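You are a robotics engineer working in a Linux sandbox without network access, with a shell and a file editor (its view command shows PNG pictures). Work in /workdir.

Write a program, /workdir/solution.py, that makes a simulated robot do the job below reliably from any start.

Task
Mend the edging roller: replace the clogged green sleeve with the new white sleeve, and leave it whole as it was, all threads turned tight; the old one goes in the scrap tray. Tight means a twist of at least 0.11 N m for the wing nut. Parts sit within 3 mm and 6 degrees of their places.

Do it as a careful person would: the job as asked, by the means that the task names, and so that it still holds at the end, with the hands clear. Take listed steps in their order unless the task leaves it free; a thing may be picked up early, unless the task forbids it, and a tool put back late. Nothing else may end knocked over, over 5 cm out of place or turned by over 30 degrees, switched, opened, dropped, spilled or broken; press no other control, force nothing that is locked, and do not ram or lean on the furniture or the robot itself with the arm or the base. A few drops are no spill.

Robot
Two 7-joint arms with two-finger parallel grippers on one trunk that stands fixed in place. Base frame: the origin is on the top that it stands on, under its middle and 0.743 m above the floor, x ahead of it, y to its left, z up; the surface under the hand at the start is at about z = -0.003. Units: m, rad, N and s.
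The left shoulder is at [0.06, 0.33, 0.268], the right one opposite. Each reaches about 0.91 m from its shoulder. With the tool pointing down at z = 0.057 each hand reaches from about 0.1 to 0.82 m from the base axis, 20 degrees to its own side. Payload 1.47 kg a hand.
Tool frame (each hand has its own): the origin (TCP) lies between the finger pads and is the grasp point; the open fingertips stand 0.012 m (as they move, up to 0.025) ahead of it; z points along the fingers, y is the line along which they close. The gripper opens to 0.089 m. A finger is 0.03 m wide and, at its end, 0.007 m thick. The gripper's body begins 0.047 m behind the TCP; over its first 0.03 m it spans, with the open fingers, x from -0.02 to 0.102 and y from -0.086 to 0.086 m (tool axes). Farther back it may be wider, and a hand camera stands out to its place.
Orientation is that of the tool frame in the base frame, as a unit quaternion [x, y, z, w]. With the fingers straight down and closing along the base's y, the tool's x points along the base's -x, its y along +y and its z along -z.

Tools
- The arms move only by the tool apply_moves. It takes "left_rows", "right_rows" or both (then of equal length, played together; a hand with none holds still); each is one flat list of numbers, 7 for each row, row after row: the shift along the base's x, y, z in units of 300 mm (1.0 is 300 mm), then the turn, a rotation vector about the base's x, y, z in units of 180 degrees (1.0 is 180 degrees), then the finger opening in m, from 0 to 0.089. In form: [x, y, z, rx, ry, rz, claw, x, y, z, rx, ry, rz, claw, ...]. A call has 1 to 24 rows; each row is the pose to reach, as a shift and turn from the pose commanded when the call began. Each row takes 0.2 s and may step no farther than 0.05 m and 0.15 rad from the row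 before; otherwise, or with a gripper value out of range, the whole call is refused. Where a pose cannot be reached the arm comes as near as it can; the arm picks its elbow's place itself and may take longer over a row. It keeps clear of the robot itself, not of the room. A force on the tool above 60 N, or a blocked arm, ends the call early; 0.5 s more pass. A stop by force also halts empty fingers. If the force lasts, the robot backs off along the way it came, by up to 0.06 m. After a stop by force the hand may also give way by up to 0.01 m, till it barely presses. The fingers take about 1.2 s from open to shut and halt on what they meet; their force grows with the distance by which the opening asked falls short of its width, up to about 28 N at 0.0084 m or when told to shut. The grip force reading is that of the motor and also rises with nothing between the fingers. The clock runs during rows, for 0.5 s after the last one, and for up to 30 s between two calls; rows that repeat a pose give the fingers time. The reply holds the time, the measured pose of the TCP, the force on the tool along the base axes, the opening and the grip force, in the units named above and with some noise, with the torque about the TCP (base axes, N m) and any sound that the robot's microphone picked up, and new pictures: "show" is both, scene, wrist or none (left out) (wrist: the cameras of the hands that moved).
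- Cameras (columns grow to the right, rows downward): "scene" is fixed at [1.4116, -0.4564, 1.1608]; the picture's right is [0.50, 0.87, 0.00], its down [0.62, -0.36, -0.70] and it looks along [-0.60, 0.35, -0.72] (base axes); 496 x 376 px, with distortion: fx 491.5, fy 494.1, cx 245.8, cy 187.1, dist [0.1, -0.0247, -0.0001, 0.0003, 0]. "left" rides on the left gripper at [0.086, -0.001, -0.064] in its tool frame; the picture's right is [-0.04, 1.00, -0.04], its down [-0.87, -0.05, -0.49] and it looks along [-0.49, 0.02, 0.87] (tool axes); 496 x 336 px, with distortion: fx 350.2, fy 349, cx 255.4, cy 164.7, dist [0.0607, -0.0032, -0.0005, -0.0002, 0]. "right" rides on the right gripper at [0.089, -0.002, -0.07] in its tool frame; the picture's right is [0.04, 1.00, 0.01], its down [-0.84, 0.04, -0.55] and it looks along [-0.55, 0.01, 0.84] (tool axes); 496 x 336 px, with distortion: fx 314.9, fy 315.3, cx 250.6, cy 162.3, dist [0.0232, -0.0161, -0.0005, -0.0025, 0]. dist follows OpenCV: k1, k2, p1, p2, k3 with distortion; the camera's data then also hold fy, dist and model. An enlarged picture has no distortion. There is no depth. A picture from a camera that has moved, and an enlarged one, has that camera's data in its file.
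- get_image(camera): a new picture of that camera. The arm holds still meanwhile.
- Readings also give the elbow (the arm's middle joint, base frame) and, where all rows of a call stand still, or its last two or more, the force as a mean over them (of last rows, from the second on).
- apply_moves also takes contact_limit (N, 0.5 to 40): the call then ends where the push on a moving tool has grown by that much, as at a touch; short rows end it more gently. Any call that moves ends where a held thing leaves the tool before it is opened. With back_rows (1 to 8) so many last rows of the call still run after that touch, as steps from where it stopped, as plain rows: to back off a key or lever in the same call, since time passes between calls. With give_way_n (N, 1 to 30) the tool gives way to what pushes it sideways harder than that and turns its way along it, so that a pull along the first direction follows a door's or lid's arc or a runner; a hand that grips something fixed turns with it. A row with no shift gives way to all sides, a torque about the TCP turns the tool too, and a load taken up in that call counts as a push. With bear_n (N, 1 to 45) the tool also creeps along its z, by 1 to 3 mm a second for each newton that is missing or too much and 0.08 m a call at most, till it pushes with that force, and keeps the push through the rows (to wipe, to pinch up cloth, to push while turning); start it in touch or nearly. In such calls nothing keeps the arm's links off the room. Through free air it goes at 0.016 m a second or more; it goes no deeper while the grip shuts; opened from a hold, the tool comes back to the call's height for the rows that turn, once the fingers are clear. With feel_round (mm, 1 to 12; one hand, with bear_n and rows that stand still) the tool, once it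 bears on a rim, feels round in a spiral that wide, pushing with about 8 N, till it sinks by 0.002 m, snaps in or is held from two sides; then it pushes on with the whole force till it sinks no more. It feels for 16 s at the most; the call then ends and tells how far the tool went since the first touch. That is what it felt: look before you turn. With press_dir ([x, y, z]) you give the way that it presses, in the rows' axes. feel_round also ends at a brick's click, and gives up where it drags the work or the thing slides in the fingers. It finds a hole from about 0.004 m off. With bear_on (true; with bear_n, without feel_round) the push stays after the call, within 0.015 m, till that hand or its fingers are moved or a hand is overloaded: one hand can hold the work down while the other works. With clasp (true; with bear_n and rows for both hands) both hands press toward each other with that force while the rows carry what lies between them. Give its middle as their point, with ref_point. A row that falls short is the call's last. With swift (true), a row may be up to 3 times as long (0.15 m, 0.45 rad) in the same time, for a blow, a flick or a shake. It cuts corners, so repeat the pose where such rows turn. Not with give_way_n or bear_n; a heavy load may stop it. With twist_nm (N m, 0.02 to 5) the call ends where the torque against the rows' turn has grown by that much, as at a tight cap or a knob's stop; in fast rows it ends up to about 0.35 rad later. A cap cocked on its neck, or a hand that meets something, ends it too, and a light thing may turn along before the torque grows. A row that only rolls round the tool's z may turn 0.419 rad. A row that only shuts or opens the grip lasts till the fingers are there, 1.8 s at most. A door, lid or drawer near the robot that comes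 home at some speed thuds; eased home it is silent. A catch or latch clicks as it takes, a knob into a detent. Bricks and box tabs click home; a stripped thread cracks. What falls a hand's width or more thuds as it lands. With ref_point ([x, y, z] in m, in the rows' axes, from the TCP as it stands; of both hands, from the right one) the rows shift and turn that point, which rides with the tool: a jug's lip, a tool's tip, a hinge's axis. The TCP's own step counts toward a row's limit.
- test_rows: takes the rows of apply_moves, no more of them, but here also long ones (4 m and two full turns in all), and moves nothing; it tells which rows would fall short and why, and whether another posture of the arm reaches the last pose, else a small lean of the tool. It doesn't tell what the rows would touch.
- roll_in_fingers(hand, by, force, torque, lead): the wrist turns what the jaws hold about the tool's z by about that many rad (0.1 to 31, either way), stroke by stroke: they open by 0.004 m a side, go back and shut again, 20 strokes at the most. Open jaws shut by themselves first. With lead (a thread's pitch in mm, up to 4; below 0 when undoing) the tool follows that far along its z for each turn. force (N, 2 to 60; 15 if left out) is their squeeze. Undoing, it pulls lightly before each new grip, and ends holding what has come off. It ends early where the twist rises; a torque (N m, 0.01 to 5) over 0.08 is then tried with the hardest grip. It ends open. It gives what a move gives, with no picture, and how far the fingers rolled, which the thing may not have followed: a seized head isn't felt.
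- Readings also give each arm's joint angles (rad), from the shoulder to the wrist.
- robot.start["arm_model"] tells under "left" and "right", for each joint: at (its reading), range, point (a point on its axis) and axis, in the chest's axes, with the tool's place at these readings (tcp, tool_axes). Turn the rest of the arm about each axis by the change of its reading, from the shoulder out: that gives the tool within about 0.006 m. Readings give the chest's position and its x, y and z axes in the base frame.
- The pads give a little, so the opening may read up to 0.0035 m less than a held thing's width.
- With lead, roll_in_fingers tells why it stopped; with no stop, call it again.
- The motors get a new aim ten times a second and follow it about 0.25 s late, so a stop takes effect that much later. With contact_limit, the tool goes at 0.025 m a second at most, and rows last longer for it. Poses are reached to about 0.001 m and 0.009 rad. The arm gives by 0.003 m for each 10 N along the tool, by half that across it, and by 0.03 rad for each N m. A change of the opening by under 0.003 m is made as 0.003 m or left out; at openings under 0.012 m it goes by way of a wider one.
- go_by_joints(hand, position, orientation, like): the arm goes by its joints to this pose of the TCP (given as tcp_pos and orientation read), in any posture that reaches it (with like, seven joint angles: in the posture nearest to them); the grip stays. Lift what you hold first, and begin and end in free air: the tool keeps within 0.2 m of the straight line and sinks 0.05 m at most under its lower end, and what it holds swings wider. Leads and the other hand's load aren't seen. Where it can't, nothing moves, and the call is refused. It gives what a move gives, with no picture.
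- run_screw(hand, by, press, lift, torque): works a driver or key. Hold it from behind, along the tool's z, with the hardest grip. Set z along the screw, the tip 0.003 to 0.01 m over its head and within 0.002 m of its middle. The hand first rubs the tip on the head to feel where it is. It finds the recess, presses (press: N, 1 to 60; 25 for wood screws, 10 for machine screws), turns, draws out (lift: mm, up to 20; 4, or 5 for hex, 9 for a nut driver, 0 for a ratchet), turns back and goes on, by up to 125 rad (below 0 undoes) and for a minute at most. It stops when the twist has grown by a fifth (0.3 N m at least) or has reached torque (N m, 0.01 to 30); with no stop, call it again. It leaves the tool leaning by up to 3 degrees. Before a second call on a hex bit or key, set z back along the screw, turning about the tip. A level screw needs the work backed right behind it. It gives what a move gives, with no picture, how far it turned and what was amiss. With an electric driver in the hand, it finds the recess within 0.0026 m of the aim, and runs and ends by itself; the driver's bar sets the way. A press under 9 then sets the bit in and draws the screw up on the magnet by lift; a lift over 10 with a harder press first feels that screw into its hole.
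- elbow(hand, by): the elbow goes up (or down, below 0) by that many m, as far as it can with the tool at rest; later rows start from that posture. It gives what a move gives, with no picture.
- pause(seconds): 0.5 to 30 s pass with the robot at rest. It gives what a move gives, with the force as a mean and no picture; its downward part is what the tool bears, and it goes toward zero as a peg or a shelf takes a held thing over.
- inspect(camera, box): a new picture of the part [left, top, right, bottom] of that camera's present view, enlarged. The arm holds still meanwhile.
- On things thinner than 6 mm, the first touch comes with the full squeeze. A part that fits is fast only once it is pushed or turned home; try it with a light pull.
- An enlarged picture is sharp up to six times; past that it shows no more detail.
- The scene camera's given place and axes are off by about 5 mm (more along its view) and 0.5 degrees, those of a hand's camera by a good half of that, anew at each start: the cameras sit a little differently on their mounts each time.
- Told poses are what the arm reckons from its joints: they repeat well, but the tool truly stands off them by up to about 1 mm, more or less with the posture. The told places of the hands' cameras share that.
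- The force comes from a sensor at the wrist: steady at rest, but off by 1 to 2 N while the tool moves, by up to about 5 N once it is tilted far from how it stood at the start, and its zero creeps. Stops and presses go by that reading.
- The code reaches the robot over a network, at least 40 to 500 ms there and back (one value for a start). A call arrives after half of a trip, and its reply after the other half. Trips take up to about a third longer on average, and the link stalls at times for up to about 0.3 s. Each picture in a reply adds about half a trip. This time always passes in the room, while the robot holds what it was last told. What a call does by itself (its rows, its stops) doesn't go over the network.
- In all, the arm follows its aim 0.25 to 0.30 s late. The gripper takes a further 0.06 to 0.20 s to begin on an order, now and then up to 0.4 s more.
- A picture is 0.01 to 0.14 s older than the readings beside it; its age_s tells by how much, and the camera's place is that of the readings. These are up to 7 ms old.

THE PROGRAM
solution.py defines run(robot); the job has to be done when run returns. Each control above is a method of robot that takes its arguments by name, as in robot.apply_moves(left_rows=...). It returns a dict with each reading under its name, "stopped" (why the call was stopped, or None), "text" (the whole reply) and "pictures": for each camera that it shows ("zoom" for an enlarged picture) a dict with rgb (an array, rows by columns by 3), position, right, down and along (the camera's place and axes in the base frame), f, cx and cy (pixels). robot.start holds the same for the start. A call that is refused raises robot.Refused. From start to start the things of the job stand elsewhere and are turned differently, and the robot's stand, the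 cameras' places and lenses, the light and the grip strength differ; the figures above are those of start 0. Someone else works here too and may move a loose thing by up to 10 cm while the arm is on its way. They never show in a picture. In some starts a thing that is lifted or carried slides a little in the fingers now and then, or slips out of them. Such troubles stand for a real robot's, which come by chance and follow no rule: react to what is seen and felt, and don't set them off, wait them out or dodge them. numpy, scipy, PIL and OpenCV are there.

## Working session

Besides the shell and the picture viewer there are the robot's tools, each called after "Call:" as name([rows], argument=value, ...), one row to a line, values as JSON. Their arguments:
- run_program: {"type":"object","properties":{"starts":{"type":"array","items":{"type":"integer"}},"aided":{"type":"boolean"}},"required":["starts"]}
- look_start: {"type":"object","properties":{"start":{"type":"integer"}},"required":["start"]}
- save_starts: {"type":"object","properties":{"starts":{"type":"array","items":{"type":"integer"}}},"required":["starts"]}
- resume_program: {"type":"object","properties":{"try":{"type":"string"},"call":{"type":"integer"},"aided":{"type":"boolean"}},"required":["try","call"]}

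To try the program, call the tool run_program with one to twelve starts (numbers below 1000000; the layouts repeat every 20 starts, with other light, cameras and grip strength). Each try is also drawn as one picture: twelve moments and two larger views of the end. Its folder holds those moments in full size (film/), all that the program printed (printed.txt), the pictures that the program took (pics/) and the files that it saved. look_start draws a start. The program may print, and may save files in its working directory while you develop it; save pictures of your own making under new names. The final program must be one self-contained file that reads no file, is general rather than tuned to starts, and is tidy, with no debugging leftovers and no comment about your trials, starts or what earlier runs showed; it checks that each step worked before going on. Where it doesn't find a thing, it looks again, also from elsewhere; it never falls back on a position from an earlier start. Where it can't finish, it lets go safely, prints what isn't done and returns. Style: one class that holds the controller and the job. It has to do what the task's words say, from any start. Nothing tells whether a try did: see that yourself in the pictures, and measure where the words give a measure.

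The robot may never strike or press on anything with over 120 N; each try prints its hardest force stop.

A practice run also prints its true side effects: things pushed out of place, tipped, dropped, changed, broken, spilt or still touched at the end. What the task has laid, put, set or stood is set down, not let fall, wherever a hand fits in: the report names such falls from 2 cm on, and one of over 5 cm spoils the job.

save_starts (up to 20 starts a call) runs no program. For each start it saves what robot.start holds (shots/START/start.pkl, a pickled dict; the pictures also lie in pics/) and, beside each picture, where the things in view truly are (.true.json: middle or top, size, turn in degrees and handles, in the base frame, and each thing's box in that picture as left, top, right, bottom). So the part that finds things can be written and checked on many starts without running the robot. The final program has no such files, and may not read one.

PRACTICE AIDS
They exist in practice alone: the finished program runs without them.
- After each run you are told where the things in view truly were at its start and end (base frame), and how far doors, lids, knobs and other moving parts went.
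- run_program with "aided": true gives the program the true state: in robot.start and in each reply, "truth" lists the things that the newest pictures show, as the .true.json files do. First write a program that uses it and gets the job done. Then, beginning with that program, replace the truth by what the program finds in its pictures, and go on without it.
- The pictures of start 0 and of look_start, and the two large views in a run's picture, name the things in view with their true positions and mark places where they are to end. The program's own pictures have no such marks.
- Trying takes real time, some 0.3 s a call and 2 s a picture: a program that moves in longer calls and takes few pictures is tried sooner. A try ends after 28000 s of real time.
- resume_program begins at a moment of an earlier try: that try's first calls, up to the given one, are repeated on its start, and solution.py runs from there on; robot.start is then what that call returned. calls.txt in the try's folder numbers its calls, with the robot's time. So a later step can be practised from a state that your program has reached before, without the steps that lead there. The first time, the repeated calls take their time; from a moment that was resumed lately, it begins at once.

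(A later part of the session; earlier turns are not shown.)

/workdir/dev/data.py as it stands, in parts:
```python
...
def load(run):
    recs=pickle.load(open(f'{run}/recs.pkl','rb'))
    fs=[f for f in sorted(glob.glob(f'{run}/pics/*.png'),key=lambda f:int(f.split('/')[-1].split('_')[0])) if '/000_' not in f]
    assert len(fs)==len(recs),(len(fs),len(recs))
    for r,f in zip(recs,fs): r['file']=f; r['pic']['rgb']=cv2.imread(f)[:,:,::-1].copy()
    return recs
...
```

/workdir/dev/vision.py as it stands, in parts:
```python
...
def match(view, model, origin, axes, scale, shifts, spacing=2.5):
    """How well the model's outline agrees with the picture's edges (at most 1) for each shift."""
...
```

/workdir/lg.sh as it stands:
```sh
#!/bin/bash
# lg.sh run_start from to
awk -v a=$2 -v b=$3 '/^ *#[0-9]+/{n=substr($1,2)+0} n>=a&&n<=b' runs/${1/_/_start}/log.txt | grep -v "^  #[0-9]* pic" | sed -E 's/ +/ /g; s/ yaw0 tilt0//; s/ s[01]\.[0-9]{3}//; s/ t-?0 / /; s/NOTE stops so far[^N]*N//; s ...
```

```bash
cd /workdir && sed -n 262,290p runs/011_start13/log.txt | cut -c1-420; echo; sed -n 1,20p runs/011_start21/log.txt | cut -c1-420; echo; sed -n 228,262p runs/011_start19/log.txt | cut -c1-380; head -5 runs/011_start13/calls.txt | cut -c1-200
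```

```text
> check_stack ()
  #151 366s L [418.8  50.7 248.7] az-128 t0 F [0.5 0.3 0.6] Tz -0.01 gap 70.5 
  #152 pic left
  #153 369s L [418.5  50.6 248.8] az52 t-0 F [0.5 0.1 0.2] Tz -0.01 gap 70.5 
  #154 pic left
   refine old sleeve at[418.   50.4  -0.3] yaw0 tilt0 q0.88 s1.053 0.66
  #155 372s L [350.  269.9 349.3] az52 t-0 F [ 0.8 -0.2  0.2] Tz -0.01 gap 70.5 
  #156 377s R [368.   11.2 156.5] az39 t45 F [1.  0.4 0.9] Tz 0.02 gap 80.0 
  #157 380s R [414.5  48.1 130.5] az39 t45 F [ 0.7 -0.3  0.5] Tz 0.07 gap 80.0 
  #158 383s R [414.3  48.1 130.6] az39 t45 F [ 0.5 -0.2  1. ] Tz 0.03 gap 56.4 
  #159 387s R [414.5  47.9 221.7] az39 t45 F [ 0.8 -0.3 -0.7] Tz 0.07 gap 56.4 
      TRUE old sleeve [418.  51. 130.] yaw 6.0 tilt 0
  #160 391s R [414.6  47.9 306.3] az39 t45 F [ 0.9 -0.2 -1. ] Tz 0.07 gap 56.4 
      TRUE old sleeve [418.  51. 215.] yaw 6.0 tilt 0
> locate_tray ()
  #161 393s R [594.  -35.6 299. ] az36 t45 F [ 0.4  0.2 -0.4] Tz 0.01 gap 56.4 
      TRUE old sleeve [598. -33. 207.] yaw 3.0 tilt 0
  #162 pic right
   tray (0.91 [746.8  78.2  -0.5])
  #163 396s R [700.5  35.2 237.6] az36 t45 F [ 0.7 -0.5 -1.1] Tz 0.08 gap 56.4  NOTE right hand out of reach, approached as far as the arm can: row 5 (row 5: the arm is stretched; short by 0.018 m and 0.0 rad)
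      TRUE old sleeve [704.  38. 146.] yaw 3.0 tilt 0
FAIL #163 scrap_sleeve the right hand cannot reach its place
> let_go ()
> park (right)
 = free_spot (right old sleeve) -> ([301.1   6.   -0.5] -0.4976) 
  #164 399s R [699.4  35.3 241.5] az37 t45 F [ 0.7  0.  -0.6] Tz 0.05 gap 56.4  NOTE right hand out of reach, approached as far as the arm can: row 2 (row 2: the arm is stretched; short by 0.023 m and 0.0 rad)
      TRUE old sleeve [704.  38. 150.] yaw 3.0 tilt 1
FAIL #164 park the right hand cannot reach its place
Traceback (most recent call last):

      TRUE nut [527. -12. 167.] yaw -5.0 tilt 0
      TRUE spacer [527. -12. 157.] yaw -5.0 tilt 0
      TRUE guard [527. -12. 146.] yaw -5.0 tilt 0
      TRUE plug [527. -12. 123.] yaw -5.0 tilt 0
      TRUE new sleeve [388. 120.   1.] yaw 138.0 tilt 0
      TRUE old sleeve [527. -12.  38.] yaw -5.0 tilt 0
> find_roller ()
  #1 6s R [ 360.  -329.6  349.3] az-0 t-0 F [-0.3 -0.1 -0.1] Tz 0.0 gap 88.8 
> measure_roller ()
  #2 13s L [532.8 -10.2 333.3] az180 t0 F [ 0.  -0.2  0.2] Tz 0.0 gap 88.8 
      TRUE frame [625. -21.   1.] yaw -5.0 tilt 0
> untwist (left)
  #3 14s L [532.6  -9.9 362.7] az180 t-0 F [-0.1 -0.4 -0.2] Tz 0.01 gap 88.8  NOTE left hand out of reach, approached as far as the arm can: row 2 (row 2: joint 1 at its end (1 is at the shoulder); short by 0.02 m and 0.0 rad)
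FAIL #3 untwist the left hand cannot reach its place
> let_go ()
> withdraw (left)
  #4 16s L [532.5  -9.4 363.1] az180 t0 F [-0.2 -0.5  0. ] Tz 0.0 gap 88.8 
  #5 16s L [532.5  -9.4 363.1] az180 t0 F [-0.1 -0.6  0. ] Tz 0.0 gap 88.8  NOTE left hand out of reach, approached as far as the arm can: row 1 (row 1: joint 1 at its end (1 is at the shoulder); short by 0.016 m and 0.0 rad)
FAIL #5 withdraw the left hand cannot reach its place
Traceback (most recent call last):

 = sight (guard [254.4 -61.7   5.1] 0.065) -> at[255.3 -62.    5.1] yaw0 tilt0 q0.92 s1.039 0.58
  #132 pic left
 = sight (guard [255.3 -62.    5.1] 0.012) -> at[255.3 -61.9   5.1] yaw0 tilt0 q0.82 s1.039 0.61
> check_stack ()
  #133 286s L [412.7  57.5 252.2] az-128 t0 F [ 0.   0.1 -0.6] Tz 0.0 gap 69.9 
  #134 pic left
  #135 289s L [412.2  57.2 252.2] az52 t0 F [0.1 0.  0. ] Tz 0.0 gap 69.9 
  #136 pic left
   refine plug at[412.  57.   4.] yaw0 tilt0 q0.76 s1.039 0.56
  #137 291s L [412.3  57.2 252. ] az52 t0 F [ 0.   0.1 -0.1] Tz 0.0 gap 66.9 
> steady_sleeve ()
  #138 292s L [412.   56.6 252.6] az107 t0 F [-0.1  0.1 -0.4] Tz -0.01 gap 66.9 
  #139 296s R [441.5 -24.8 161.7] az-70 t-55 F [0.7 0.3 0.1] Tz 0.1 gap 77.9 
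  #140 300s R [414.9  50.1 121.9] az-70 t-55 F [ 0.5  0.1 -0.1] Tz 0.07 gap 77.9 
  #141 302s R [414.9  49.9 122. ] az-70 t-55 F [0.5 0.1 0.1] Tz 0.08 gap 54.7 
  #142 306s L [411.9  57.1 173.3] az107 t0 F [ 0.   0.  -0.1] Tz 0.0 gap 66.9 
  #143 308s L [412.4  57.1 174.4] az107 t0 F [-0.4  0.5  2.3] Tz -0.03 gap 46.7 
  #144 309s L [412.6  54.2 176.5] az107 t-1 F [-0.9 -0.9  2.4] Tz -0.01 gap 45.2 STOP NOTE stops so far: 1, the hardest at 60 N stopped in row 1 (right hand): the force on the tool passed its limit at 60 N (the readings are from after the stop); the commanded pose is now the measured one
FAIL #144 take_off the left hand was stopped on its way
> let_go ()
> withdraw (right)
  #145 310s R [413.6  51.4 122.6] az-70 t-55 F [ 0.4  0.1 -0.3] Tz 0.06 gap 75.2  NOTE stops so far: 1, the hardest at 60 N
      TRUE plug [410.  59. 133.] yaw -1.0 tilt 1
  #146 312s R [435.9 -10.1 168.4] az-70 t-55 F [ 0.3  0.3 -0.4] Tz 0.06 gap 75.2  NOTE stops so far: 1, the hardest at 60 N
  #147 315s R [ 358.5 -328.4  351.9] az-70 t-0 F [0.4 0.  0.2] Tz 0.01 gap 75.2  NOTE stops so far: 1, the hardest at 60 N
> withdraw (left)
  #148 316s L [412.5  55.4 175.4] az107 t-1 F [ 0.   0.1 -0.4] Tz 0.01 gap 65.0  NOTE stops so far: 1, the hardest at 60 N
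  #149 318s L [412.1  55.8 255.4] az107 t-1 F [ 0.2  0.1 -0.4] Tz 0.0 gap 65.0  NOTE stops so far: 1, the hardest at 60 N
  #150 321s L [349.6 271.  349.1] az107 t0 F [-0.1  0.2 -0.2] Tz 0.0 gap 65.0  NOTE stops so far: 1, the hardest at 60 N
> take_off (plug)
> find (new sleeve)
  #151 325s L [239.  142.  251.4] az-136 t0 F [-0.2  0.1 -0.3] Tz 0.0 gap 88.9  NOTE stops so far: 1, the hardest at 60 N
> untwist (left)
  #152 326s L [238.5 142.6 301.5] az-136 t0 F [ 0.   0.2 -0.4] Tz 0.0 gap 88.9  NOTE stops so far: 1, the hardest at 60 N
  #153 328s L [239.  141.1 302.1] az-136 t-0 F [-0.1  0.1 -0.2] Tz 0.0 gap 88.9  NOTE stops so far: 1, the hardest at 60 N
1 5.4 s apply_moves
2 13.2 s apply_moves
3 13.5 s inspect
4 15.4 s apply_moves
5 15.8 s inspect
```

```bash
cd /workdir && grep -h "NOTE" runs/011_*/log.txt | sed -E 's/.*NOTE//; s/[-0-9.]+/N/g' | cut -c1-260 | sort | uniq -c | sort -rn | head -30; ls runs; df -h /workdir | tail -1
```

```text
     52  stops so far: N, the hardest at N N
     15  the left tool went since the first touch: [N, N, N] stopped in row N (left hand): it sank and bears again, or is held from two sides; the commanded pose is now the measured one
      8  stopped in row N (left hand): the torque grew by the amount asked; the commanded pose is now the measured one
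      6  left hand out of reach, approached as far as the arm can: row N (row N: the arm would meet the other arm; short by N m and N rad)
      3  right hand out of reach, approached as far as the arm can: row N (row N: the arm is stretched; short by N m and N rad)
      2  the left tool went since the first touch: [N, N, N]
      2  left hand out of reach, approached as far as the arm can: row N (row N: joint N at its end (N is at the shoulder); short by N m and N rad)
      1  stops so far: N, the hardest at N N stopped in row N (right hand): the held thing left the tool; the commanded pose is now the measured one
      1  stops so far: N, the hardest at N N stopped in row N (right hand): the force on the tool passed its limit at N N (the readings are from after the stop); the commanded pose is now the measured one
002_start1
003_start1
004_start1
005_start1
006_start1
007_start1
007_start2
008_start0
008_start2
008_start3
008_start4
008_start5
008_start6
008_start7
008_start8
009_start10
009_start11
009_start9
010_start9
011_start10
011_start12
011_start13
011_start14
011_start15
011_start16
011_start17
011_start18
011_start19
011_start21
011_start27
011_start9
/dev/vda        252G  1.9G   80G   3% /
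```

```bash
cd /workdir && python3 -c "
import pickle,glob,numpy as np
np.set_printoptions(precision=2,suppress=True,linewidth=200)
for d in sorted(glob.glob('runs/011_*')):
    recs=pickle.load(open(d+'/recs.pkl','rb'))
    if not recs: continue
    r=recs[0]; print(d[-8:],'rest',np.array(r['read']['right_joint angles']))
    for r in recs:
        if r['cam']=='right': print('      ',r['n'],np.array(r['read']['right_tcp_pos']),np.array(r['read']['right_joint angles']),np.array(r['read']['right_elbow']))
"

```

```text
_start10 rest [ 0.14 -0.61 -0.1   2.23 -0.06  1.51  0.06]
       155 [ 0.57 -0.06  0.29] [ 0.02 -0.07  0.49  2.26  0.56  0.18 -0.61] [ 0.08 -0.3   0.56]
       160 [ 0.57 -0.06  0.29] [-0.36 -0.08  0.88  2.25  0.67  0.18 -0.69] [ 0.09 -0.3   0.56]
_start12 rest [ 0.16 -0.6  -0.11  2.23 -0.06  1.52  0.07]
       159 [ 0.6  -0.06  0.27] [ 0.13  0.06  0.37  2.2   0.44  0.12 -0.53] [ 0.12 -0.3   0.56]
       164 [ 0.59 -0.07  0.27] [-0.13  0.02  0.63  2.24  0.49  0.12 -0.57] [ 0.11 -0.31  0.56]
_start13 rest [-0.03 -0.6   0.02  2.23  0.02  1.51 -0.02]
       162 [ 0.59 -0.04  0.3 ] [-0.3   0.5   1.13  1.54  2.43 -0.64 -2.77] [ 0.23 -0.33  0.52]
_start14 rest [ 0.24 -0.61 -0.17  2.23 -0.09  1.52  0.1 ]
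       160 [ 0.64 -0.15  0.28] [ 0.16  0.07  0.17  2.17  0.48  0.15 -0.56] [ 0.13 -0.31  0.56]
       165 [ 0.63 -0.14  0.28] [-0.14  0.04  0.48  2.21  0.48  0.13 -0.56] [ 0.12 -0.31  0.56]
_start15 rest [ 0.14 -0.61 -0.1   2.23 -0.06  1.51  0.06]
       156 [ 0.6  -0.07  0.28] [-0.35  0.41  1.04  1.64  2.56 -0.54 -2.83] [ 0.21 -0.34  0.53]
       162 [ 0.6  -0.08  0.28] [-0.58  0.78  1.6   1.77  1.8  -0.83 -2.33] [ 0.26 -0.4   0.48]
_start16 rest [ 0.12 -0.61 -0.08  2.23 -0.04  1.51  0.05]
       169 [ 0.63 -0.06  0.28] [-0.09  0.15  0.55  2.1   0.18  0.14 -0.31] [ 0.15 -0.31  0.55]
       174 [ 0.62 -0.06  0.28] [-0.24  0.12  0.71  2.14  0.18  0.13 -0.32] [ 0.14 -0.32  0.55]
_start17 rest [ 0.13 -0.6  -0.09  2.23 -0.05  1.51  0.06]
_start18 rest [ 0.15 -0.6  -0.1   2.23 -0.06  1.52  0.07]
       157 [ 0.6  -0.09  0.28] [-0.35  0.36  0.95  1.66  2.7  -0.5  -2.95] [ 0.2  -0.33  0.53]
       162 [ 0.59 -0.1   0.28] [-0.59  0.39  1.26  1.77  2.42 -0.52 -2.69] [ 0.19 -0.36  0.53]
_start19 rest [ 0.08 -0.6  -0.06  2.23 -0.03  1.52  0.03]
_start27 rest [ 0.14 -0.61 -0.1   2.23 -0.05  1.51  0.06]
       155 [ 0.65 -0.04  0.28] [-0.21  0.25  0.68  2.02 -0.12  0.15 -0.09] [ 0.18 -0.32  0.54]
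       160 [ 0.64 -0.06  0.28] [-0.3   0.22  0.74  2.07 -0.09  0.13 -0.12] [ 0.17 -0.33  0.55]
1_start9 rest [ 0.2  -0.61 -0.14  2.23 -0.08  1.52  0.09]
       183 [ 0.66 -0.14  0.3 ] [-0.06  0.11  0.38  2.07  0.28  0.2  -0.39] [ 0.14 -0.32  0.55]
       188 [ 0.67 -0.14  0.3 ] [-0.14  0.12  0.46  2.07  0.24  0.19 -0.35] [ 0.14 -0.32  0.55]
```

```bash
cd /workdir && ./lg.sh 011_19 186 215 200; cat runs/011_start19/printed.txt; ls runs/011_start19/film
```

```text
 #186 390s L [286.8 9.1 85.2] az69 F [ 0. 0.2 -0.5] Tz 0.0 gap 65.0 
> scrap_sleeve ()
> check_stack ()
 #187 392s L [412.6 58.5 251.7] az52 F [-0.1 0.2 -0.2] Tz 0.01 gap 69.5 
 #189 395s L [412.6 58.6 251.6] az-128 F [-0.2 0.2 -0.3] Tz -0.01 gap 69.5 
 refine old sleeve at[412.7 58.5 4.9] q0.58 0.51
 #191 398s L [349.6 269.9 349.6] az-128 F [ 0. 0.2 -0.6] Tz -0.01 gap 69.5 
 #192 404s R [362.3 20.1 161.4] az40 t45 F [ 0.3 0.1 -0.2] Tz 0.02 gap 80.2 
 #193 407s R [408.3 57.6 136.2] az40 t44 F [0.2 0.2 0. ] Tz 0.01 gap 80.2 
 #194 409s R [408.1 57.4 136.2] az40 t44 F [0. 0. 0.3] Tz 0.0 gap 55.9 
 TRUE old sleeve [411. 59. 44.] yaw 5.0 tilt 0
 #195 413s R [407.6 58. 222.1] az40 t45 F [ 0.1 0.6 -0.3] Tz -0.04 gap 7.6 STOP  : the held thing left the tool
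FAIL #195 scrap_sleeve the old sleeve slipped out of the fingers
 #197 417s L [349.6 269.8 349.6] az-128 F [ 0.1 0.2 -0.6] Tz 0.0 gap 69.5 
> let_go ()
> withdraw (right)
 #199 419s R [407.9 57.8 221.9] az40 t44 F [ 0.3 0.2 -0.2] Tz 0.0 gap 20.1 
 #200 420s R [364.5 21.9 278.5] az40 t45 F [ 0.2 0.1 -0.4] Tz 0.02 gap 20.1 
 #201 423s R [ 359.3 -330.4 350.3] az40 F [ 0.3 -0.1 0. ] Tz 0.01 gap 20.1 
> scrap_sleeve ()
> check_stack ()
 #202 425s L [412.7 57.6 251.3] az-128 F [ 0.1 0.4 -0.5] Tz -0.01 gap 69.5 
 #204 428s L [412.4 58.1 251.8] az53 F [-0.2 -0.1 -0.3] Tz -0.01 gap 69.5 
 refine hub at[408.7 56.8 5.3] q0.11 0.11
FAIL #205 check_stack the hub does not sit as it should
> let_go ()
> withdraw (left)
 #206 430s L [412.5 58.1 251.7] az52 F [ 0.1 0. -0.4] Tz -0.01 gap 88.9 
 #207 431s L [412.2 58.6 331.8] az52 F [-0.2 0.2 -0.6] Tz -0.01 gap 88.9 
 #208 434s L [349.1 270. 349.9] az52 F [ 0. 0.1 -0.4] Tz 0.0 gap 88.9 
> scrap_sleeve ()
> check_stack ()
 #209 436s L [412. 57.7 252.1] az52 F [ 0.2 0.3 -0.3] Tz 0.0 gap 69.5 
 #211 439s L [412. 58.1 251.6] az-128 F [-0.2 0.1 -0.4] Tz -0.01 gap 69.5 
 refine hub at[408.1 57.4 5.3] q0.09 0.1
FAIL #212 check_stack the hub does not sit as it should
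> let_go ()
> withdraw (left)
 #213 440s L [412.2 58.2 251.6] az-128 F [-0.2 0.3 -0.5] Tz 0.0 gap 88.9 
 #214 442s L [411.7 58.7 331.6] az-128 F [ 0. 0.2 -0.5] Tz -0.01 gap 88.9 
 #215 444s L [348.6 270.2 349.3] az-128 F [ 0.2 0.3 -0.5] Tz 0.0 gap 88.9 
Traceback (most recent call last):
 File "solution.py", line 999, in run
 try: job.run()
 ~~~~~~~^^
 File "solution.py", line 923, in run
 self.persist(self.scrap_sleeve)
 ~~~~~~~~~~~~^^^^^^^^^^^^^^^^^^^
 File "solution.py", line 911, in persist
 return step(*arguments)
 File "solution.py", line 977, in _w
 try: r=g(self,*a,**k)
 ~^^^^^^^^^^^^^
 File "solution.py", line 788, in scrap_sleeve
 self.check_stack()
 ~~~~~~~~~~~~~~~~^^
 File "solution.py", line 977, in _w
 try: r=g(self,*a,**k)
 ~^^^^^^^^^^^^^
 File "solution.py", line 629, in check_stack
 require(fit["quality"] > 0.35 and abs(fit["origin"][2] - self.axle[2]) < 2 * MM,
 ~~~~~~~^^^^^^^^^^^^^^^^^^^^^^^^^^^^^^^^^^^^^^^^^^^^^^^^^^^^^^^^^^^^^^^^^^^^^^^^^
 File "solution.py", line 338, in require
 raise RuntimeError(complaint)
RuntimeError: the hub does not sit as it should

#144 the left hand was stopped on its way
#195 the old sleeve slipped out of the fingers
#205 the hub does not sit as it should
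#212 the hub does not sit as it should
RuntimeError: the hub does not sit as it should
calls 215 pics 51 real 721 cpu 35
00_0s.png
01_26s.png
02_50s.png
03_69s.png
04_98s.png
05_128s.png
06_165s.png
07_208s.png
08_261s.png
09_306s.png
10_382s.png
11_444s.png
```

```bash
cd /workdir && for d in runs/011_*; do echo $d; grep -A10 "^> steady_sleeve" $d/log.txt | grep "#" | tail -4 | sed -E 's/ +/ /g; s/NOTE.*//' | cut -c1-110; done 2>/dev/null | head -70; ./lg.sh 011_19 170 182 120
```

```text
runs/011_start10
 #129 309s L [399.6 23.5 165.2] az103 t-0 F [-0.2 -0.1 0.1] Tz 0.0 gap 66.3 
 #130 311s L [399.4 23.4 165.4] az103 t-0 F [-0.1 -0.2 0.5] Tz 0.02 gap 46.2 
 #131 315s L [399.9 23.5 180.8] az103 t-0 F [-0.4 0.3 -0.4] Tz 0.0 gap 46.2 
 #132 318s L [399.5 24. 235. ] az103 t-0 F [ 0. -0.1 0.1] Tz 0.0 gap 46.2 
runs/011_start12
 #137 295s L [431.5 30.3 151.2] az106 t0 F [0.3 0.3 0.5] Tz 0.02 gap 61.6 
 #138 296s L [431.2 30.2 151.1] az106 t0 F [0. 0.4 0.7] Tz 0.01 gap 41.6 
 #139 301s L [431.7 30.3 167.6] az106 t0 F [0.1 0.3 0.2] Tz 0.0 gap 41.6 
 #140 303s L [431.7 30.2 216. ] az106 t0 F [0.2 0.2 0.4] Tz 0.0 gap 41.6 
runs/011_start13
 #136 327s L [417.9 50.3 169.8] az107 t0 F [ 0.7 -0.1 0.7] Tz 0.0 gap 66.9 
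 #137 329s L [418. 50.3 170.1] az107 t-0 F [0.6 0.1 0.8] Tz 0.0 gap 47.7 
 #138 333s L [418. 50.1 185.8] az107 t-0 F [ 0.8 -0.2 0.5] Tz -0.01 gap 47.7 
 #139 336s L [418. 50.2 241.1] az107 t-0 F [ 0.4 0. -0.1] Tz -0.01 gap 47.1 
runs/011_start14
 #136 304s R [487.2 -47.4 102.3] az-80 t-55 F [ 0.9 -0.6 1.2] Tz 0.02 gap 78.0 
 #137 306s R [487.1 -47.5 102.6] az-80 t-55 F [ 1. -0.3 1. ] Tz 0.04 gap 49.6 
 #138 310s L [485.8 -39.2 152.1] az100 t0 F [-0.1 0.4 -0.2] Tz 0.0 gap 62.4 
 #139 312s L [485.7 -39.2 152.4] az100 t0 F [-0.1 0.4 0.1] Tz 0.02 gap 42.0 
runs/011_start15
 #134 315s L [425.6 27.1 155.2] az105 t-0 F [-1.2 0.1 -0.3] Tz 0.01 gap 62.9 
 #135 318s L [425.5 27.1 155.5] az106 t-0 F [-1.2 0.2 0. ] Tz 0.0 gap 42.3 
 #136 322s L [426. 27.5 171.4] az106 t-0 F [-1.3 0. -0.6] Tz 0.0 gap 42.3 
 #137 325s L [425.8 27.6 221.3] az106 t-0 F [-1.1 0. -0.5] Tz 0.0 gap 42.3 
runs/011_start16
 #147 343s L [465.7 37.4 158.5] az109 t0 F [ 0.5 0.2 -0.2] Tz 0.03 gap 61.6 
 #148 345s L [466.1 37.5 159.3] az109 t-0 F [0.7 0.2 0. ] Tz 0.03 gap 40.7 
 #149 349s L [466.2 37.4 175.3] az109 t0 F [ 0.5 -0.1 -0.4] Tz 0.01 gap 40.7 
 #150 352s L [465.9 37.6 222.6] az109 t0 F [ 0.8 -0.1 -0.5] Tz 0.02 gap 40.7 
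runs/011_start17
runs/011_start18
 #135 289s L [432.1 10.5 152.5] az105 t0 F [-0.6 1. 0.2] Tz 0.0 gap 61.9 
 #136 291s L [432. 10.5 152.9] az105 t-0 F [0. 0.7 0.4] Tz 0.0 gap 41.4 
 #137 295s L [431.8 10.6 168.6] az105 t-0 F [ 0.1 0.2 -0.2] Tz -0.01 gap 41.4 
 #138 298s L [431.7 10.8 217.6] az105 t0 F [ 0.3 0.4 -0.1] Tz -0.01 gap 41.4 
runs/011_start19
 #175 362s L [411.8 58.5 174. ] az107 t0 F [ 0. 0. -0.5] Tz 0.0 gap 66.9 
 #176 364s L [411.8 58.5 174.1] az107 t0 F [-0.2 0. -0.4] Tz 0.01 gap 45.2 
 #177 368s L [411.9 58.5 190.2] az107 t0 F [-0.1 0.1 -0.4] Tz -0.01 gap 45.2 
 #178 371s L [411.8 58.3 244.3] az108 t0 F [-0.1 0. -0.7] Tz 0.0 gap 45.2 
runs/011_start21
runs/011_start27
 #133 276s L [479.9 28. 153.1] az109 t0 F [-0.3 -0.2 0.2] Tz 0.02 gap 62.7 
 #134 278s L [479.8 28. 153.1] az109 t0 F [-0.1 -0.2 0.3] Tz 0.04 gap 42.0 
 #135 282s L [479.7 28.5 169.7] az109 t0 F [-0.6 0.1 -0.4] Tz 0.01 gap 42.0 
 #136 285s L [480.3 28.5 218.8] az109 t0 F [-0.6 -0.1 -0.8] Tz 0.01 gap 42.0 
runs/011_start9
 #154 362s L [507.2 -41.5 171.4] az105 t-0 F [0.4 0. 0.1] Tz 0.01 gap 66.0 
 #155 364s L [507. -41.5 171.3] az105 t-0 F [0.4 0.1 0.2] Tz 0.01 gap 45.6 
 #156 368s L [507.3 -41.8 187.6] az105 t-0 F [ 0.3 -0.3 0.4] Tz 0.01 gap 45.6 
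 #157 371s L [507.5 -41.3 241. ] az105 t-0 F [ 0.1 -0.6 -0.1] Tz 0.01 gap 45.6 
 #170 347s L [412.2 58.3 251.7] az52 F [ 0. 0.1 -0.3] Tz -0.01 gap 66.9 
> steady_sleeve ()
 #171 349s L [411.9 58. 252.4] az108 F [-0.1 0. 0. ] Tz 0.0 gap 66.9 
 #172 352s R [441.1 -22.6 162.2] az-70 t-55 F [ 0.4 0.4 -0.1] Tz 0.07 gap 78.3 
 #173 356s R [414.3 52.6 122.5] az-70 t-55 F [ 0.6 0.3 -0.1] Tz 0.1 gap 78.3 
 #174 358s R [414. 52.5 122.7] az-70 t-55 F [0.5 0.2 0.2] Tz 0.1 gap 54.7 
 #175 362s L [411.8 58.5 174. ] az107 F [ 0. 0. -0.5] Tz 0.0 gap 66.9 
 #176 364s L [411.8 58.5 174.1] az107 F [-0.2 0. -0.4] Tz 0.01 gap 45.2 
 #177 368s L [411.9 58.5 190.2] az107 F [-0.1 0.1 -0.4] Tz -0.01 gap 45.2 
 TRUE plug [411. 58. 150.] yaw -1.0 tilt 0
> lift_off (plug)
 #178 371s L [411.8 58.3 244.3] az108 F [-0.1 0. -0.7] Tz 0.0 gap 45.2 
 TRUE plug [411. 58. 204.] yaw -1.0 tilt 0
> withdraw (right)
 #179 373s R [414. 52.5 122.7] az-70 t-55 F [ 0.6 0.3 -0.3] Tz 0.1 gap 74.1 
 #180 374s R [436.3 -9. 168.5] az-70 t-55 F [ 0.3 0.7 -0.5] Tz 0.08 gap 74.1 
 #181 378s R [ 359.2 -327.1 351.3] az-70 F [ 0.2 -0.1 0.1] Tz 0.02 gap 74.1 
> park (left)
 = free_spot (left plug) -> ([287. 9. 5.1] 1.214) 
 #182 380s L [286.7 8.7 254.4] az69 F [ 0.6 -0.2 -0.7] Tz 0.0 gap 45.2 
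 TRUE plug [286. 9. 214.] yaw -39.0 tilt 0
```

View /workdir/runs/011_start19/film/09_306s.png

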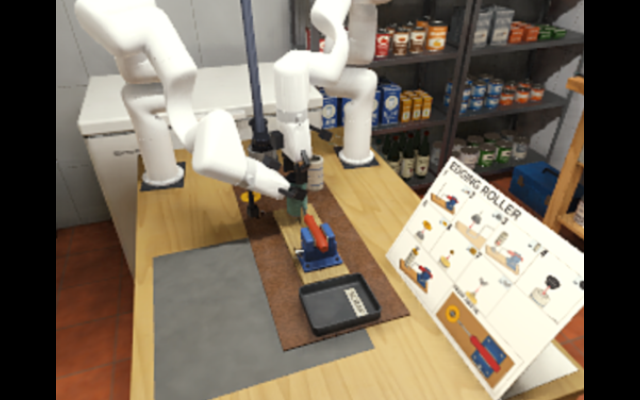

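```bash
cd /workdir && cat > dev/t6.py <<'EOF'
import re,glob,sys,numpy as np
np.set_printoptions(precision=1,suppress=True,linewidth=200,sign=' ')
def vec(s): return np.array([float(x) for x in s.split()])
for d in sorted(glob.glob('runs/%s_*'%sys.argv[1])):
    L=open(d+'/log.txt').read().split('\n'); ax=None; name=None
    for i,l in enumerate(L):
        m=re.search(r'refine .* at\[([^\]]*)\]',l)
        if m: ax=vec(m[1]); s=float(re.search(r' s([\d.]+)',l[m.end():])[1])
        m=re.match(r'> put_on \((.*)\)',l)
        if m: name=m[1]
        if l.startswith('> feel_for_hole'):
            out=[]
            rows=[x for x in L[i-4:i] if re.match(r' +#\d+ \d+s',x)][-1:]+[x for x in L[i:i+12] if re.match(r' +#\d+ \d+s',x)][:3]
            for x in rows:
                v=re.findall(r'\[([^\]]*)\]',x); p=vec(v[0])-ax; p[2]-=180*s
                out.append('%s F%s'%(p,vec(v[1])))
            print(d[-2:],name,re.search(r'az(-?\d+)',rows[0])[1],' | '.join(out[:2]+out[3:]))
EOF
python3 dev/t6.py 011
```

```text
10 plug -149 [-0.1 -0.1 36.6] F[-0.3 -0.3  0.1] | [ -0.4   0.4 -17. ] F[ 0.1 -0.6  1.6] | [ -0.1   0.3 -17. ] F[-0.1 -0.6  0.8]
10 guard -159 [ 0.5 -0.1 29.4] F[ 0.  -0.7  0.1] | [-0.3  0.  -1.8] F[-0.4 -0.3  0.7] | [ 0.  -0.1 -1.8] F[-0.3 -0.4  0.9]
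14 plug -160 [-0.1  0.  35.7] F[-0.3  0.5 -0.2] | [ -0.9  -0.3 -13.7] F[ 0.1  0.3  0.7] | [ -0.8  -0.5 -13.7] F[-0.3  0.5  0.5]
14 guard -153 [ 0.1 -0.2 29.1] F[-0.4  0.4 -0.2] | [-0.5  0.6  0.8] F[-0.2  0.2  0.9] | [-0.3  0.3  0.8] F[-0.5  0.4  0.5]
14 nut 49 [ 0.6 -0.7 37.9] F[-0.2  0.7  0.7] | [ 0.2 -0.1 34.3] F[ 0.1  1.1  0.7] | [  0.2   0.   34.2] F[-1.4 -1.9  0.4]
15 plug -163 [ 0.  -0.1 36.5] F[-1.6 -0.2  0.4] | [ -0.9  -0.8 -14.2] F[-1.3  0.   1.1] | [ -0.8  -1.  -14.2] F[-1.2  0.   0.5]
15 guard -155 [-0.1 -0.1 17. ] F[-0.8  0.1 -0.2] | [-0.9 -0.6  0.1] F[-0.8  0.3  0.6] | [-0.7 -0.6  0.1] F[-0.9  0.2  0.3]
15 nut 50 [ 0.2 -0.1 35.5] F[-0.7  0.4 -0.6] | [  0.3   0.2  31.8] F[-1.   0.   0.3] | [  0.1   0.4  31.8] F[-0.9 -0.1 -0.1]
16 plug -158 [ 0.2 -0.2 36.7] F[ 0.2  0.  -0.1] | [ -0.8  -0.4 -12.1] F[ 0.7  0.2  0.3] | [ -0.6  -0.6 -12.2] F[ 0.8  0.1  0.1]
16 guard -150 [  0.5   0.   28.1] F[ 0.7  0.3 -0.2] | [ 0.1  0.2  0.1] F[ 0.8  0.2  0.5] | [ 0.3  0.1  0.1] F[ 1.   0.3  0.3]
16 spacer -165 [  0.2   0.1  26. ] F[ 0.4  0.7  0.1] | [-0.5  0.3  7.7] F[ 0.8  0.   0.5] | [-0.4  0.2  7.7] F[ 0.6  0.   0.3]
16 nut 54 [  0.4   0.1  34.7] F[ 0.6  0.5 -0.3] | [-4.  11.7 32.1] F[-7.1 -1.8 11.4] | [-4.1 11.7 32.1] F[ 0.5 -0.2  0.2]
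18 guard -156 [  0.4   0.   18.3] F[-0.3  0.2  0.1] | [ 0.7  0.2 -0. ] F[-0.1  0.1  0.9] | [ 0.9  0.  -0. ] F[-0.2  0.2  0.7]
18 spacer -170 [ 0.  -0.3 25.3] F[-0.4  0.7  0. ] | [-1.4  0.7  7.3] F[-0.2  0.4  0.6] | [-1.1  0.5  7.2] F[-0.3  0.9  0.6]
27 guard -149 [  0.4   0.3  16.8] F[-0.3 -0.3 -0.4] | [-0.8 -0.6 -0.6] F[-0.3  0.4  0.5] | [-0.6 -0.6 -0.6] F[-0.4 -0.1  0.2]
27 spacer -154 [  0.    0.1  13.7] F[-0.2  0.  -0.5] | [ 0.1 -0.2  6. ] F[ 2.3 -4.1  6.1] | [ 0.  -0.5  6. ] F[-0.1  0.   0.4]
t9 guard -147 [  0.6   0.2  29. ] F[ 0.   0.3  0.5] | [ 0.   0.1 -2.3] F[ 0.3  0.   1.3] | [ 0.1 -0.1 -2.3] F[ 0.5  0.   1.2]
```

```bash
cd /workdir && cat > dev/t7.py <<'EOF'
import re,glob,sys,numpy as np
np.set_printoptions(precision=1,suppress=True,linewidth=200,sign=' ')
def vec(s): return np.array([float(x) for x in s.split()])
for d in sorted(glob.glob('runs/%s_*'%sys.argv[1])):
    L=open(d+'/log.txt').read().split('\n'); ax=None; name=None
    for i,l in enumerate(L):
        m=re.search(r'refine .* at\[([^\]]*)\]',l)
        if m: s=float(re.search(r' s([\d.]+)',l[m.end():])[1])
        m=re.search(r'free_spot.*\(\[([^\]]*)\]',l)
        if m: z0=vec(m[1])[2]
        if l.startswith('> screw_down') or l.startswith('> lift_off (nut'):
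            rows=[x for x in L[i-14:i] if re.match(r' +#\d+ \d+s',x)][-(6 if 'screw' in l else 3):]+['|']+[x for x in L[i:i+12] if re.match(r' +#\d+ \d+s',x)][:(3 if 'screw' in l else 0)]
            print(d[-2:],l[2:7],'%.3f'%s,' '.join(x if x=='|' else '%.1f(%.1f)'%(vec(re.findall(r'\[([^\]]*)\]',x)[0])[2]-z0-193.5*s-24.5,vec(re.findall(r'\[([^\]]*)\]',x)[1])[2]) for x in rows), sum('plan_turn' in x for x in L[i:]) if 'screw' in l else '')
EOF
python3 dev/t7.py 011; ./lg.sh 011_10 283 400 110 | head -75
```

```text
10 lift_ 1.023 -5.8(0.0) -3.1(-0.3) -1.0(-0.3) | 
10 screw 1.023 -154.8(0.3) -184.7(0.4) -184.5(0.6) 21.5(0.1) 14.8(0.1) -4.3(0.8) | -4.8(0.1) -5.4(0.2) -5.5(0.5) 14
12 lift_ 0.928 -7.2(0.1) -4.2(0.0) -2.1(0.3) | 
12 screw 0.928 -137.0(0.2) -167.7(0.2) -167.5(0.3) 22.4(-0.2) 15.0(0.0) -5.5(0.4) | -6.0(-0.1) -6.0(0.0) -6.1(0.0) 11
13 lift_ 1.053 -5.2(-0.2) -2.7(0.0) -0.6(0.1) | 
14 lift_ 0.943 -6.1(-0.1) -4.0(-0.4) -1.5(-0.5) | 
14 screw 0.943 14.7(-0.3) 0.0(0.7) -3.6(0.7) -3.6(0.0) -3.7(0.4) | -3.9(0.7) -3.6(-0.3) -4.1(0.7) 14
15 lift_ 0.959 -7.7(-0.5) -4.9(-0.6) -2.9(-0.8) | 
15 screw 0.959 22.5(-0.5) 14.6(-0.6) -2.2(-0.6) -5.9(0.3) -5.9(0.0) -5.9(-0.1) | -6.4(-0.1) -6.7(-0.6) -6.8(-0.4) 11
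16 lift_ 0.923 2.3(0.1) 4.7(0.0) 6.5(-0.2) | 
16 screw 0.923 -1.8(-0.3) -4.4(11.4) -4.4(10.4) -4.4(0.2) | -5.1(-0.9) -4.5(1.3) 13
17 lift_ 1.024 0.6(0.1) 3.4(-0.1) 5.3(-0.3) | 
18 lift_ 0.938 -6.4(-0.2) -3.4(0.0) -1.6(-0.3) | 
18 screw 0.938 -138.3(0.6) -168.6(0.1) -168.8(0.3) 23.0(0.1) 15.2(0.1) -5.3(1.0) | -5.6(0.8) -6.0(0.0) -6.2(0.8) 11
19 lift_ 1.039 1.7(0.1) 4.3(-0.2) 6.5(-0.4) | 
27 lift_ 0.952 -9.8(-0.2) -7.0(-0.2) -5.1(0.0) | 
27 screw 0.952 -141.4(-0.5) -171.4(-0.5) -171.1(-0.3) 22.3(-0.9) 14.2(-0.9) -4.8(-2.8) | -2.1(-0.6) -1.8(-0.3) -1.9(-0.2) 12
t9 lift_ 1.026 -0.0(0.2) 3.3(0.2) 4.8(0.3) | 
t9 screw 1.026 -155.6(0.7) -185.2(1.2) -184.9(1.0) 22.2(0.6) 15.1(0.6) -3.1(0.9) | -3.7(1.0) -3.7(0.5) -3.7(0.3) 14
 #283 617s L [399.5 23.5 242.8] az48 F [-0.3 -0.4 0.1] Tz 0.0 gap 3.1 
 TRUE nut [400. 24. 204.] yaw 48.0 tilt 0
 #284 618s L [400. 23.4 236.1] az48 F [-0.2 -1.1 0.1] Tz 0.0 gap 3.1 
 TRUE nut [400. 24. 197.] yaw 48.0 tilt 0
 #286 622s L [399.6 23.5 217. ] az48 F [-0.6 -0.4 0.8] Tz 0.0 gap 3.1 STOP
 TRUE nut [400. 24. 178.] yaw 48.0 tilt 0
> screw_down ()
> plan_turn (-3.142)
 #287 627s L [399.3 23.3 216.5] az-132 F [-0.5 -0.9 0.1] Tz 0.01 gap 3.1 
 #288 631s L [399.8 23.5 215.9] az48 F [-0.3 -0.7 0.2] Tz -0.01 gap 47.9 
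 #289 633s L [399.8 23.5 215.8] az48 F [-0.6 -0.3 0.5] Tz 0.0 gap 3.1 
> plan_turn (-3.142)
 #290 640s L [399.3 23.4 215.5] az-132 F [-0.4 -0.6 0.4] Tz 0.0 gap 3.1 
 #291 644s L [400.3 23.2 215.8] az48 F [ 0. -1. -0.1] Tz 0.0 gap 47.6 
 #292 646s L [399.6 23.3 215.5] az48 F [-1.5 0.2 0.1] Tz -0.01 gap 3.1 
> plan_turn (-3.142)
 #293 652s L [400. 23.8 215. ] az-132 F [-0.1 -0.3 0.4] Tz 0.0 gap 3.1 
 #294 656s L [399.9 23.2 215.6] az48 F [-0.4 -0.6 0.2] Tz 0.0 gap 47.9 
 #295 658s L [399.6 23.3 215.2] az48 F [-1.1 -0.3 0.2] Tz 0.0 gap 3.1 
> plan_turn (-3.142)
 #296 664s L [399.9 23.8 214.5] az-132 F [-0.2 -0.4 0.6] Tz 0.0 gap 3.1 
 TRUE nut [400. 24. 176.] yaw 48.0 tilt 0
 #297 668s L [399.5 23. 214. ] az48 F [-0.3 -0.8 0.1] Tz -0.01 gap 47.6 
 #298 670s L [399.5 23.2 213.9] az48 F [-1.1 -0.1 0.3] Tz -0.01 gap 3.1 
> plan_turn (-3.142)
 #299 677s L [400. 23.7 213.5] az-132 F [-0.1 -0.4 0.4] Tz 0.01 gap 3.1 
 #300 681s L [399.8 22.9 213.4] az48 F [-0.4 -0.9 0.3] Tz 0.0 gap 47.9 
 #301 683s L [399.6 23.1 213.5] az48 F [-1.2 0. 0.3] Tz 0.0 gap 3.1 
> plan_turn (-3.142)
 #302 689s L [399.7 23.4 213. ] az-132 F [-0.3 -0.8 0.4] Tz -0.01 gap 3.1 
 #303 693s L [399.8 23.4 212.9] az48 F [-0.3 -1. 0.1] Tz 0.01 gap 48.3 
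 #304 695s L [399.7 23.4 213. ] az48 F [-1.7 0.3 0.4] Tz 0.0 gap 3.1 
> plan_turn (-3.142)
 #305 702s L [399.9 23.6 212.4] az-132 F [-1. -1. 0.3] Tz 0.0 gap 3.1 
 #306 706s L [399.7 23.5 213.1] az48 F [-0.5 -0.8 0.5] Tz -0.01 gap 47.9 
 #307 708s L [399.8 23.7 212.7] az48 F [ 0.3 -1.2 -0.1] Tz -0.02 gap 3.1 
> plan_turn (-3.142)
 #308 714s L [399.5 23.2 212.1] az-132 F [-0.4 -0.9 0.5] Tz -0.01 gap 3.1 
 TRUE nut [400. 24. 174.] yaw 48.0 tilt 0
 #309 718s L [399.4 23.2 211.7] az48 F [-0.3 -0.7 0.3] Tz -0.01 gap 48.3 
 #310 720s L [399.4 23.2 211.6] az48 F [-0.1 -0.5 0.5] Tz -0.01 gap 3.1 
> plan_turn (-3.142)
 #311 726s L [399.9 23.7 211. ] az-132 F [-0.2 -0.5 0.6] Tz -0.01 gap 3.1 
 #312 730s L [399.7 23.4 211.4] az48 F [-0.5 -0.6 0.5] Tz -0.01 gap 47.9 
 #313 732s L [399.7 23.4 211.5] az48 F [-0.6 -0.3 0.4] Tz -0.01 gap 3.1 
> plan_turn (-3.142)
 #314 738s L [399.9 23.7 211. ] az-132 F [-0.2 -0.8 0.6] Tz -0.02 gap 3.1 
 #315 742s L [399.7 23.4 210.5] az48 F [-0.3 -0.9 0.2] Tz -0.01 gap 47.9 
 #316 744s L [399.7 23.3 210.5] az48 F [-0.9 -0.1 0.3] Tz -0.01 gap 3.1 
> plan_turn (-3.142)
 #317 751s L [400. 23.4 210.1] az-132 F [-0.7 -0.9 0.2] Tz -0.01 gap 3.1 
 #318 755s L [400.2 23.1 209.8] az48 F [-0.3 -0.8 0.5] Tz -0.01 gap 47.6 
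 #319 757s L [399.9 23.4 209.7] az48 F [-1.7 0.5 0.7] Tz -0.01 gap 3.1 
> plan_turn (-3.142)
 #320 764s L [399.7 23.5 209.2] az-132 F [-0.7 -0.6 0.4] Tz -0.02 gap 3.1 
 TRUE nut [400. 24. 172.] yaw 48.0 tilt 0
 #321 767s L [399.7 23.6 209.7] az48 F [-0.2 -0.6 0.4] Tz -0.01 gap 48.3 
 #322 769s L [399.5 23.3 209.7] az48 F [-0.5 -0.4 0.4] Tz -0.02 gap 3.1 
> plan_turn (-3.142)
 #323 776s L [399.7 23.7 209.2] az-132 F [-0.3 -0.6 1. ] Tz -0.01 gap 3.1 
 #324 779s L [399.9 23. 209. ] az48 F [-0.1 -0.9 0.6] Tz -0.02 gap 47.9 
 #325 781s L [399.6 23.4 208.7] az48 F [-1.3 -0.2 0.4] Tz -0.02 gap 3.1 
> plan_turn (-3.142)
 #326 786s L [399.5 23.5 208.5] az-65 F [-0.1 -0.5 0.6] Tz -0.08 gap 3.1 STOP NOTE : the torque grew by the am
 #327 787s L [399.5 23.5 208.5] az-66 F [-0.6 -0.6 0.6] Tz 0.04 gap 3.1 
 #328 788s L [399.5 23.5 208.5] az-66 F [-0.8 -0.6 0.7] Tz 0.07 gap 3.1 
 #329 789s L [399.5 23.5 208.5] az-68 F [-0.6 -0.7 0.6] Tz 0.07 gap 3.1 
 #330 790s L [399.5 23.5 208.5] az-69 F [-0.3 -1. 0.8] Tz 0.07 gap 3.1 
 #331 792s L [399.5 23.5 208.5] az-70 F [-0.6 -0.8 0.7] Tz 0.08 gap 3.1 
 #332 793s L [399.5 23.5 208.5] az-71 F [-0.2 -0.9 0.7] Tz 0.09 gap 3.1 
 #333 794s L [399.5 23.5 208.5] az-72 F [-0.6 -0.7 0.9] Tz 0.08 gap 3.1 
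 #334 795s L [399.5 23.5 208.5] az-74 F [-0.5 -0.6 0.7] Tz 0.1 gap 3.1 
 #335 796s L [399.5 23.5 208.5] az-74 F [-0.5 -0.7 0.8] Tz 0.08 gap 3.1 
 #336 797s L [399.5 23.5 208.5] az-76 F [-0.6 -0.8 0.7] Tz 0.09 gap 3.1 
 #337 798s L [399.5 23.5 208.5] az-77 F [-0.5 -1. 0.6] Tz 0.09 gap 3.1 
```

```bash
cd /workdir && cat > dev/t8.py <<'EOF'
import re,glob,sys,numpy as np
def vec(s): return np.array([float(x) for x in s.split()])
for d in sorted(glob.glob('runs/%s_*'%sys.argv[1])):
    T=open(d+'/log.txt').read()
    if '> lift_off (nut' not in T: continue
    true=vec(re.search(r'TRUE nut \[([^\]]*)\]',T)[1])
    S=T[T.index('> grip_nut'):T.index('> lift_off (nut')]
    m=re.search(r'read_nut.* at\[([^\]]*)\].* q([\d.]+) s([\d.]+)',S); s=float(m[3])
    rows=[x for x in S[m.end():].split('\n') if re.match(r' +#\d+ \d+s',x)][2:]
    z=[vec(re.findall(r'\[([^\]]*)\]',x)[0])[2]-13.5*s-24.5-true[2] for x in rows]; f=[vec(re.findall(r'\[([^\]]*)\]',x)[1])[2] for x in rows]
    print(d[-2:],'seen-true %.1f q%s'%(vec(m[1])[2]-true[2],m[2]),'grip %.1f end %.1f'%(z[0],z[-3]),'true end',vec(re.findall(r'TRUE nut \[([^\]]*)\]',S)[-1])[2]-true[2],' '.join(('%.1f'%a if 'gap 3' in r or 'gap 2' in r else '|') for a,r in zip(f,rows)))
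EOF
python3 dev/t8.py 011;  ./lg.sh 011_27 283 300 130
```

```text
10 seen-true 0.5 q0.86 grip 0.4 end 6.4 true end 10.0 0.2 -4.3 | -4.6 | -4.6 | -4.4 | -2.4 | -4.4 | -4.5 | -4.7 | -2.5 | -2.8 | -4.4 | -0.3 -0.3
12 seen-true 0.0 q0.85 grip -0.0 end 5.9 true end 10.0 0.5 -4.0 | -4.1 | -2.1 | 0.2 -3.8 | -2.7 | -3.3 | -4.6 | -4.2 | -3.7 | -3.3 | -4.1 | 0.0 0.3
13 seen-true 0.2 q0.78 grip 0.4 end 7.4 true end 11.0 0.2 -4.1 | -4.7 | -4.4 | -3.6 | -4.5 | -4.4 | -4.2 | -4.8 | -4.2 | -4.4 | -4.1 | -2.3 | -4.3 | 0.0 0.1
14 seen-true -0.4 q0.85 grip -0.9 end 7.7 true end 11.0 -0.2 -2.3 | -4.0 | -4.1 | -4.0 | -4.4 | -4.1 | -4.3 | -4.2 | -4.3 | -4.1 | -4.2 | -3.0 | -4.0 | -4.1 | -0.4 -0.5
15 seen-true 0.2 q0.86 grip 0.5 end 5.0 true end 9.0 -0.2 -4.6 | -4.7 | -4.7 | -4.6 | -5.5 | -3.1 | -3.2 | -5.1 | -3.2 | -0.6 -0.8
16 seen-true -0.3 q0.85 grip -1.2 end 6.4 true end 9.0 0.0 -4.1 | -3.4 | -3.9 | -1.7 | -1.9 | -3.1 | -3.2 | -4.0 | -4.1 | -2.9 | -3.7 | -4.2 | 0.0 -0.2
17 seen-true 0.0 q0.73 grip -0.6 end 6.9 true end 12.0 -0.2 -4.5 | -2.5 | -4.9 | -4.4 | -4.7 | -4.5 | -4.9 | -3.3 | -4.6 | -3.5 | -3.3 | -3.3 | -4.4 | -0.1 -0.3
18 seen-true -0.7 q0.84 grip -1.1 end 5.4 true end 9.0 0.1 -4.6 | -2.9 | -4.4 | -4.4 | -4.8 | -4.9 | -4.8 | -4.6 | -2.7 | -3.2 | -2.5 | 0.0 -0.3
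19 seen-true 0.0 q0.87 grip -0.5 end 7.7 true end 12.0 0.0 -2.9 | -4.8 | -4.5 | -4.6 | -4.7 | -4.8 | -4.5 | -4.9 | -4.2 | -4.1 | -4.4 | -4.7 | -4.7 | -0.2 -0.4
27 seen-true -0.7 q0.79 grip -1.0 end 3.5 true end 8.0 0.2 -4.6 | -3.9 | -3.2 | -3.2 | -4.4 | -2.5 | -4.4 | -4.5 | -0.2 0.0
t9 seen-true 0.1 q0.83 grip -0.2 end 6.6 true end 9.0 0.0 -3.6 | -3.6 | -3.8 | -3.0 | -3.4 | -3.4 | -3.2 | -2.0 | -3.6 | -3.7 | -3.8 | -1.7 | 0.2 0.3
 #283 560s L [461.4 -73.5 228.3] az-135 F [ 0.1 0. -0.1] Tz 0.01 gap 88.8 
 = sight (nut [461. -73.8 -3.8] 0.065) -> at[461.1 -73.8 -3.8] yaw94 tilt0 q0.65 0.37
 = sight (nut [461.1 -73.8 -3.8] 0.012) -> at[461.2 -73.8 -3.8] yaw94 tilt0 q0.55 0.38
 #286 566s L [461.1 -73.6 227. ] az-86 F [-0.1 -0.1 -0.5] Tz 0.0 gap 26.7 
 #287 568s L [461.3 -73.5 83.2] az-86 F [ 0.1 -0.7 0. ] Tz 0.01 gap 26.7 
 = sight (nut [461.2 -73.8 -3.8] 0.012) -> at[460.8 -74.2 -3.8] yaw94 tilt0 q0.77 0.47
 #289 570s L [461.2 -74. 63.5] az-86 F [-0.1 -0.4 -0.5] Tz 0.02 gap 26.7 
 #290 572s L [460.8 -73.9 33.5] az-87 F [-0.1 -0.2 -0.5] Tz 0.02 gap 26.7 
 = sight (nut [460.8 -74.2 -3.8] 0.012) -> at[460.9 -74.7 -3.8] yaw94 tilt0 q0.69 0.44
 #292 574s L [460.9 -73.9 33.8] az-86 F [-0.3 -0.5 -0.3] Tz 0.02 gap 3.3 
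 #293 578s L [479.7 28.1 227.2] az54 F [-0.3 0.3 -0.9] Tz 0.01 gap 3.3 
 TRUE nut [480. 28. 189.] yaw 54.0 tilt 0
 #294 579s L [479.3 28.3 219.1] az54 F [-0.1 -0.3 -0.9] Tz 0.01 gap 3.3 
 TRUE nut [479. 28. 181.] yaw 54.0 tilt 0
 #296 581s L [479.1 28.3 200.1] az54 F [-0.6 0.1 -2.8] Tz 0.03 gap 3.3 STOP
 TRUE nut [479. 28. 162.] yaw 54.0 tilt 0
> screw_down ()
> plan_turn (-3.142)
 #297 587s L [479.3 28.3 202.8] az-126 F [-0.2 -0.4 -0.6] Tz 0.01 gap 3.3 
 TRUE nut [479. 27. 165.] yaw -126.0 tilt 0
 #298 590s L [479.7 28.4 203.1] az54 F [-0.3 0. -0.3] Tz 0.01 gap 44.7 
 TRUE nut [479. 28. 162.] yaw -126.0 tilt 0
 #299 593s L [479.5 28.4 203. ] az54 F [-1.2 0.2 -0.2] Tz 0.01 gap 3.3 
> plan_turn (-3.142)
 #300 599s L [479.3 28. 202.5] az-126 F [-0.1 0. -0.7] Tz 0.01 gap 3.3 
```

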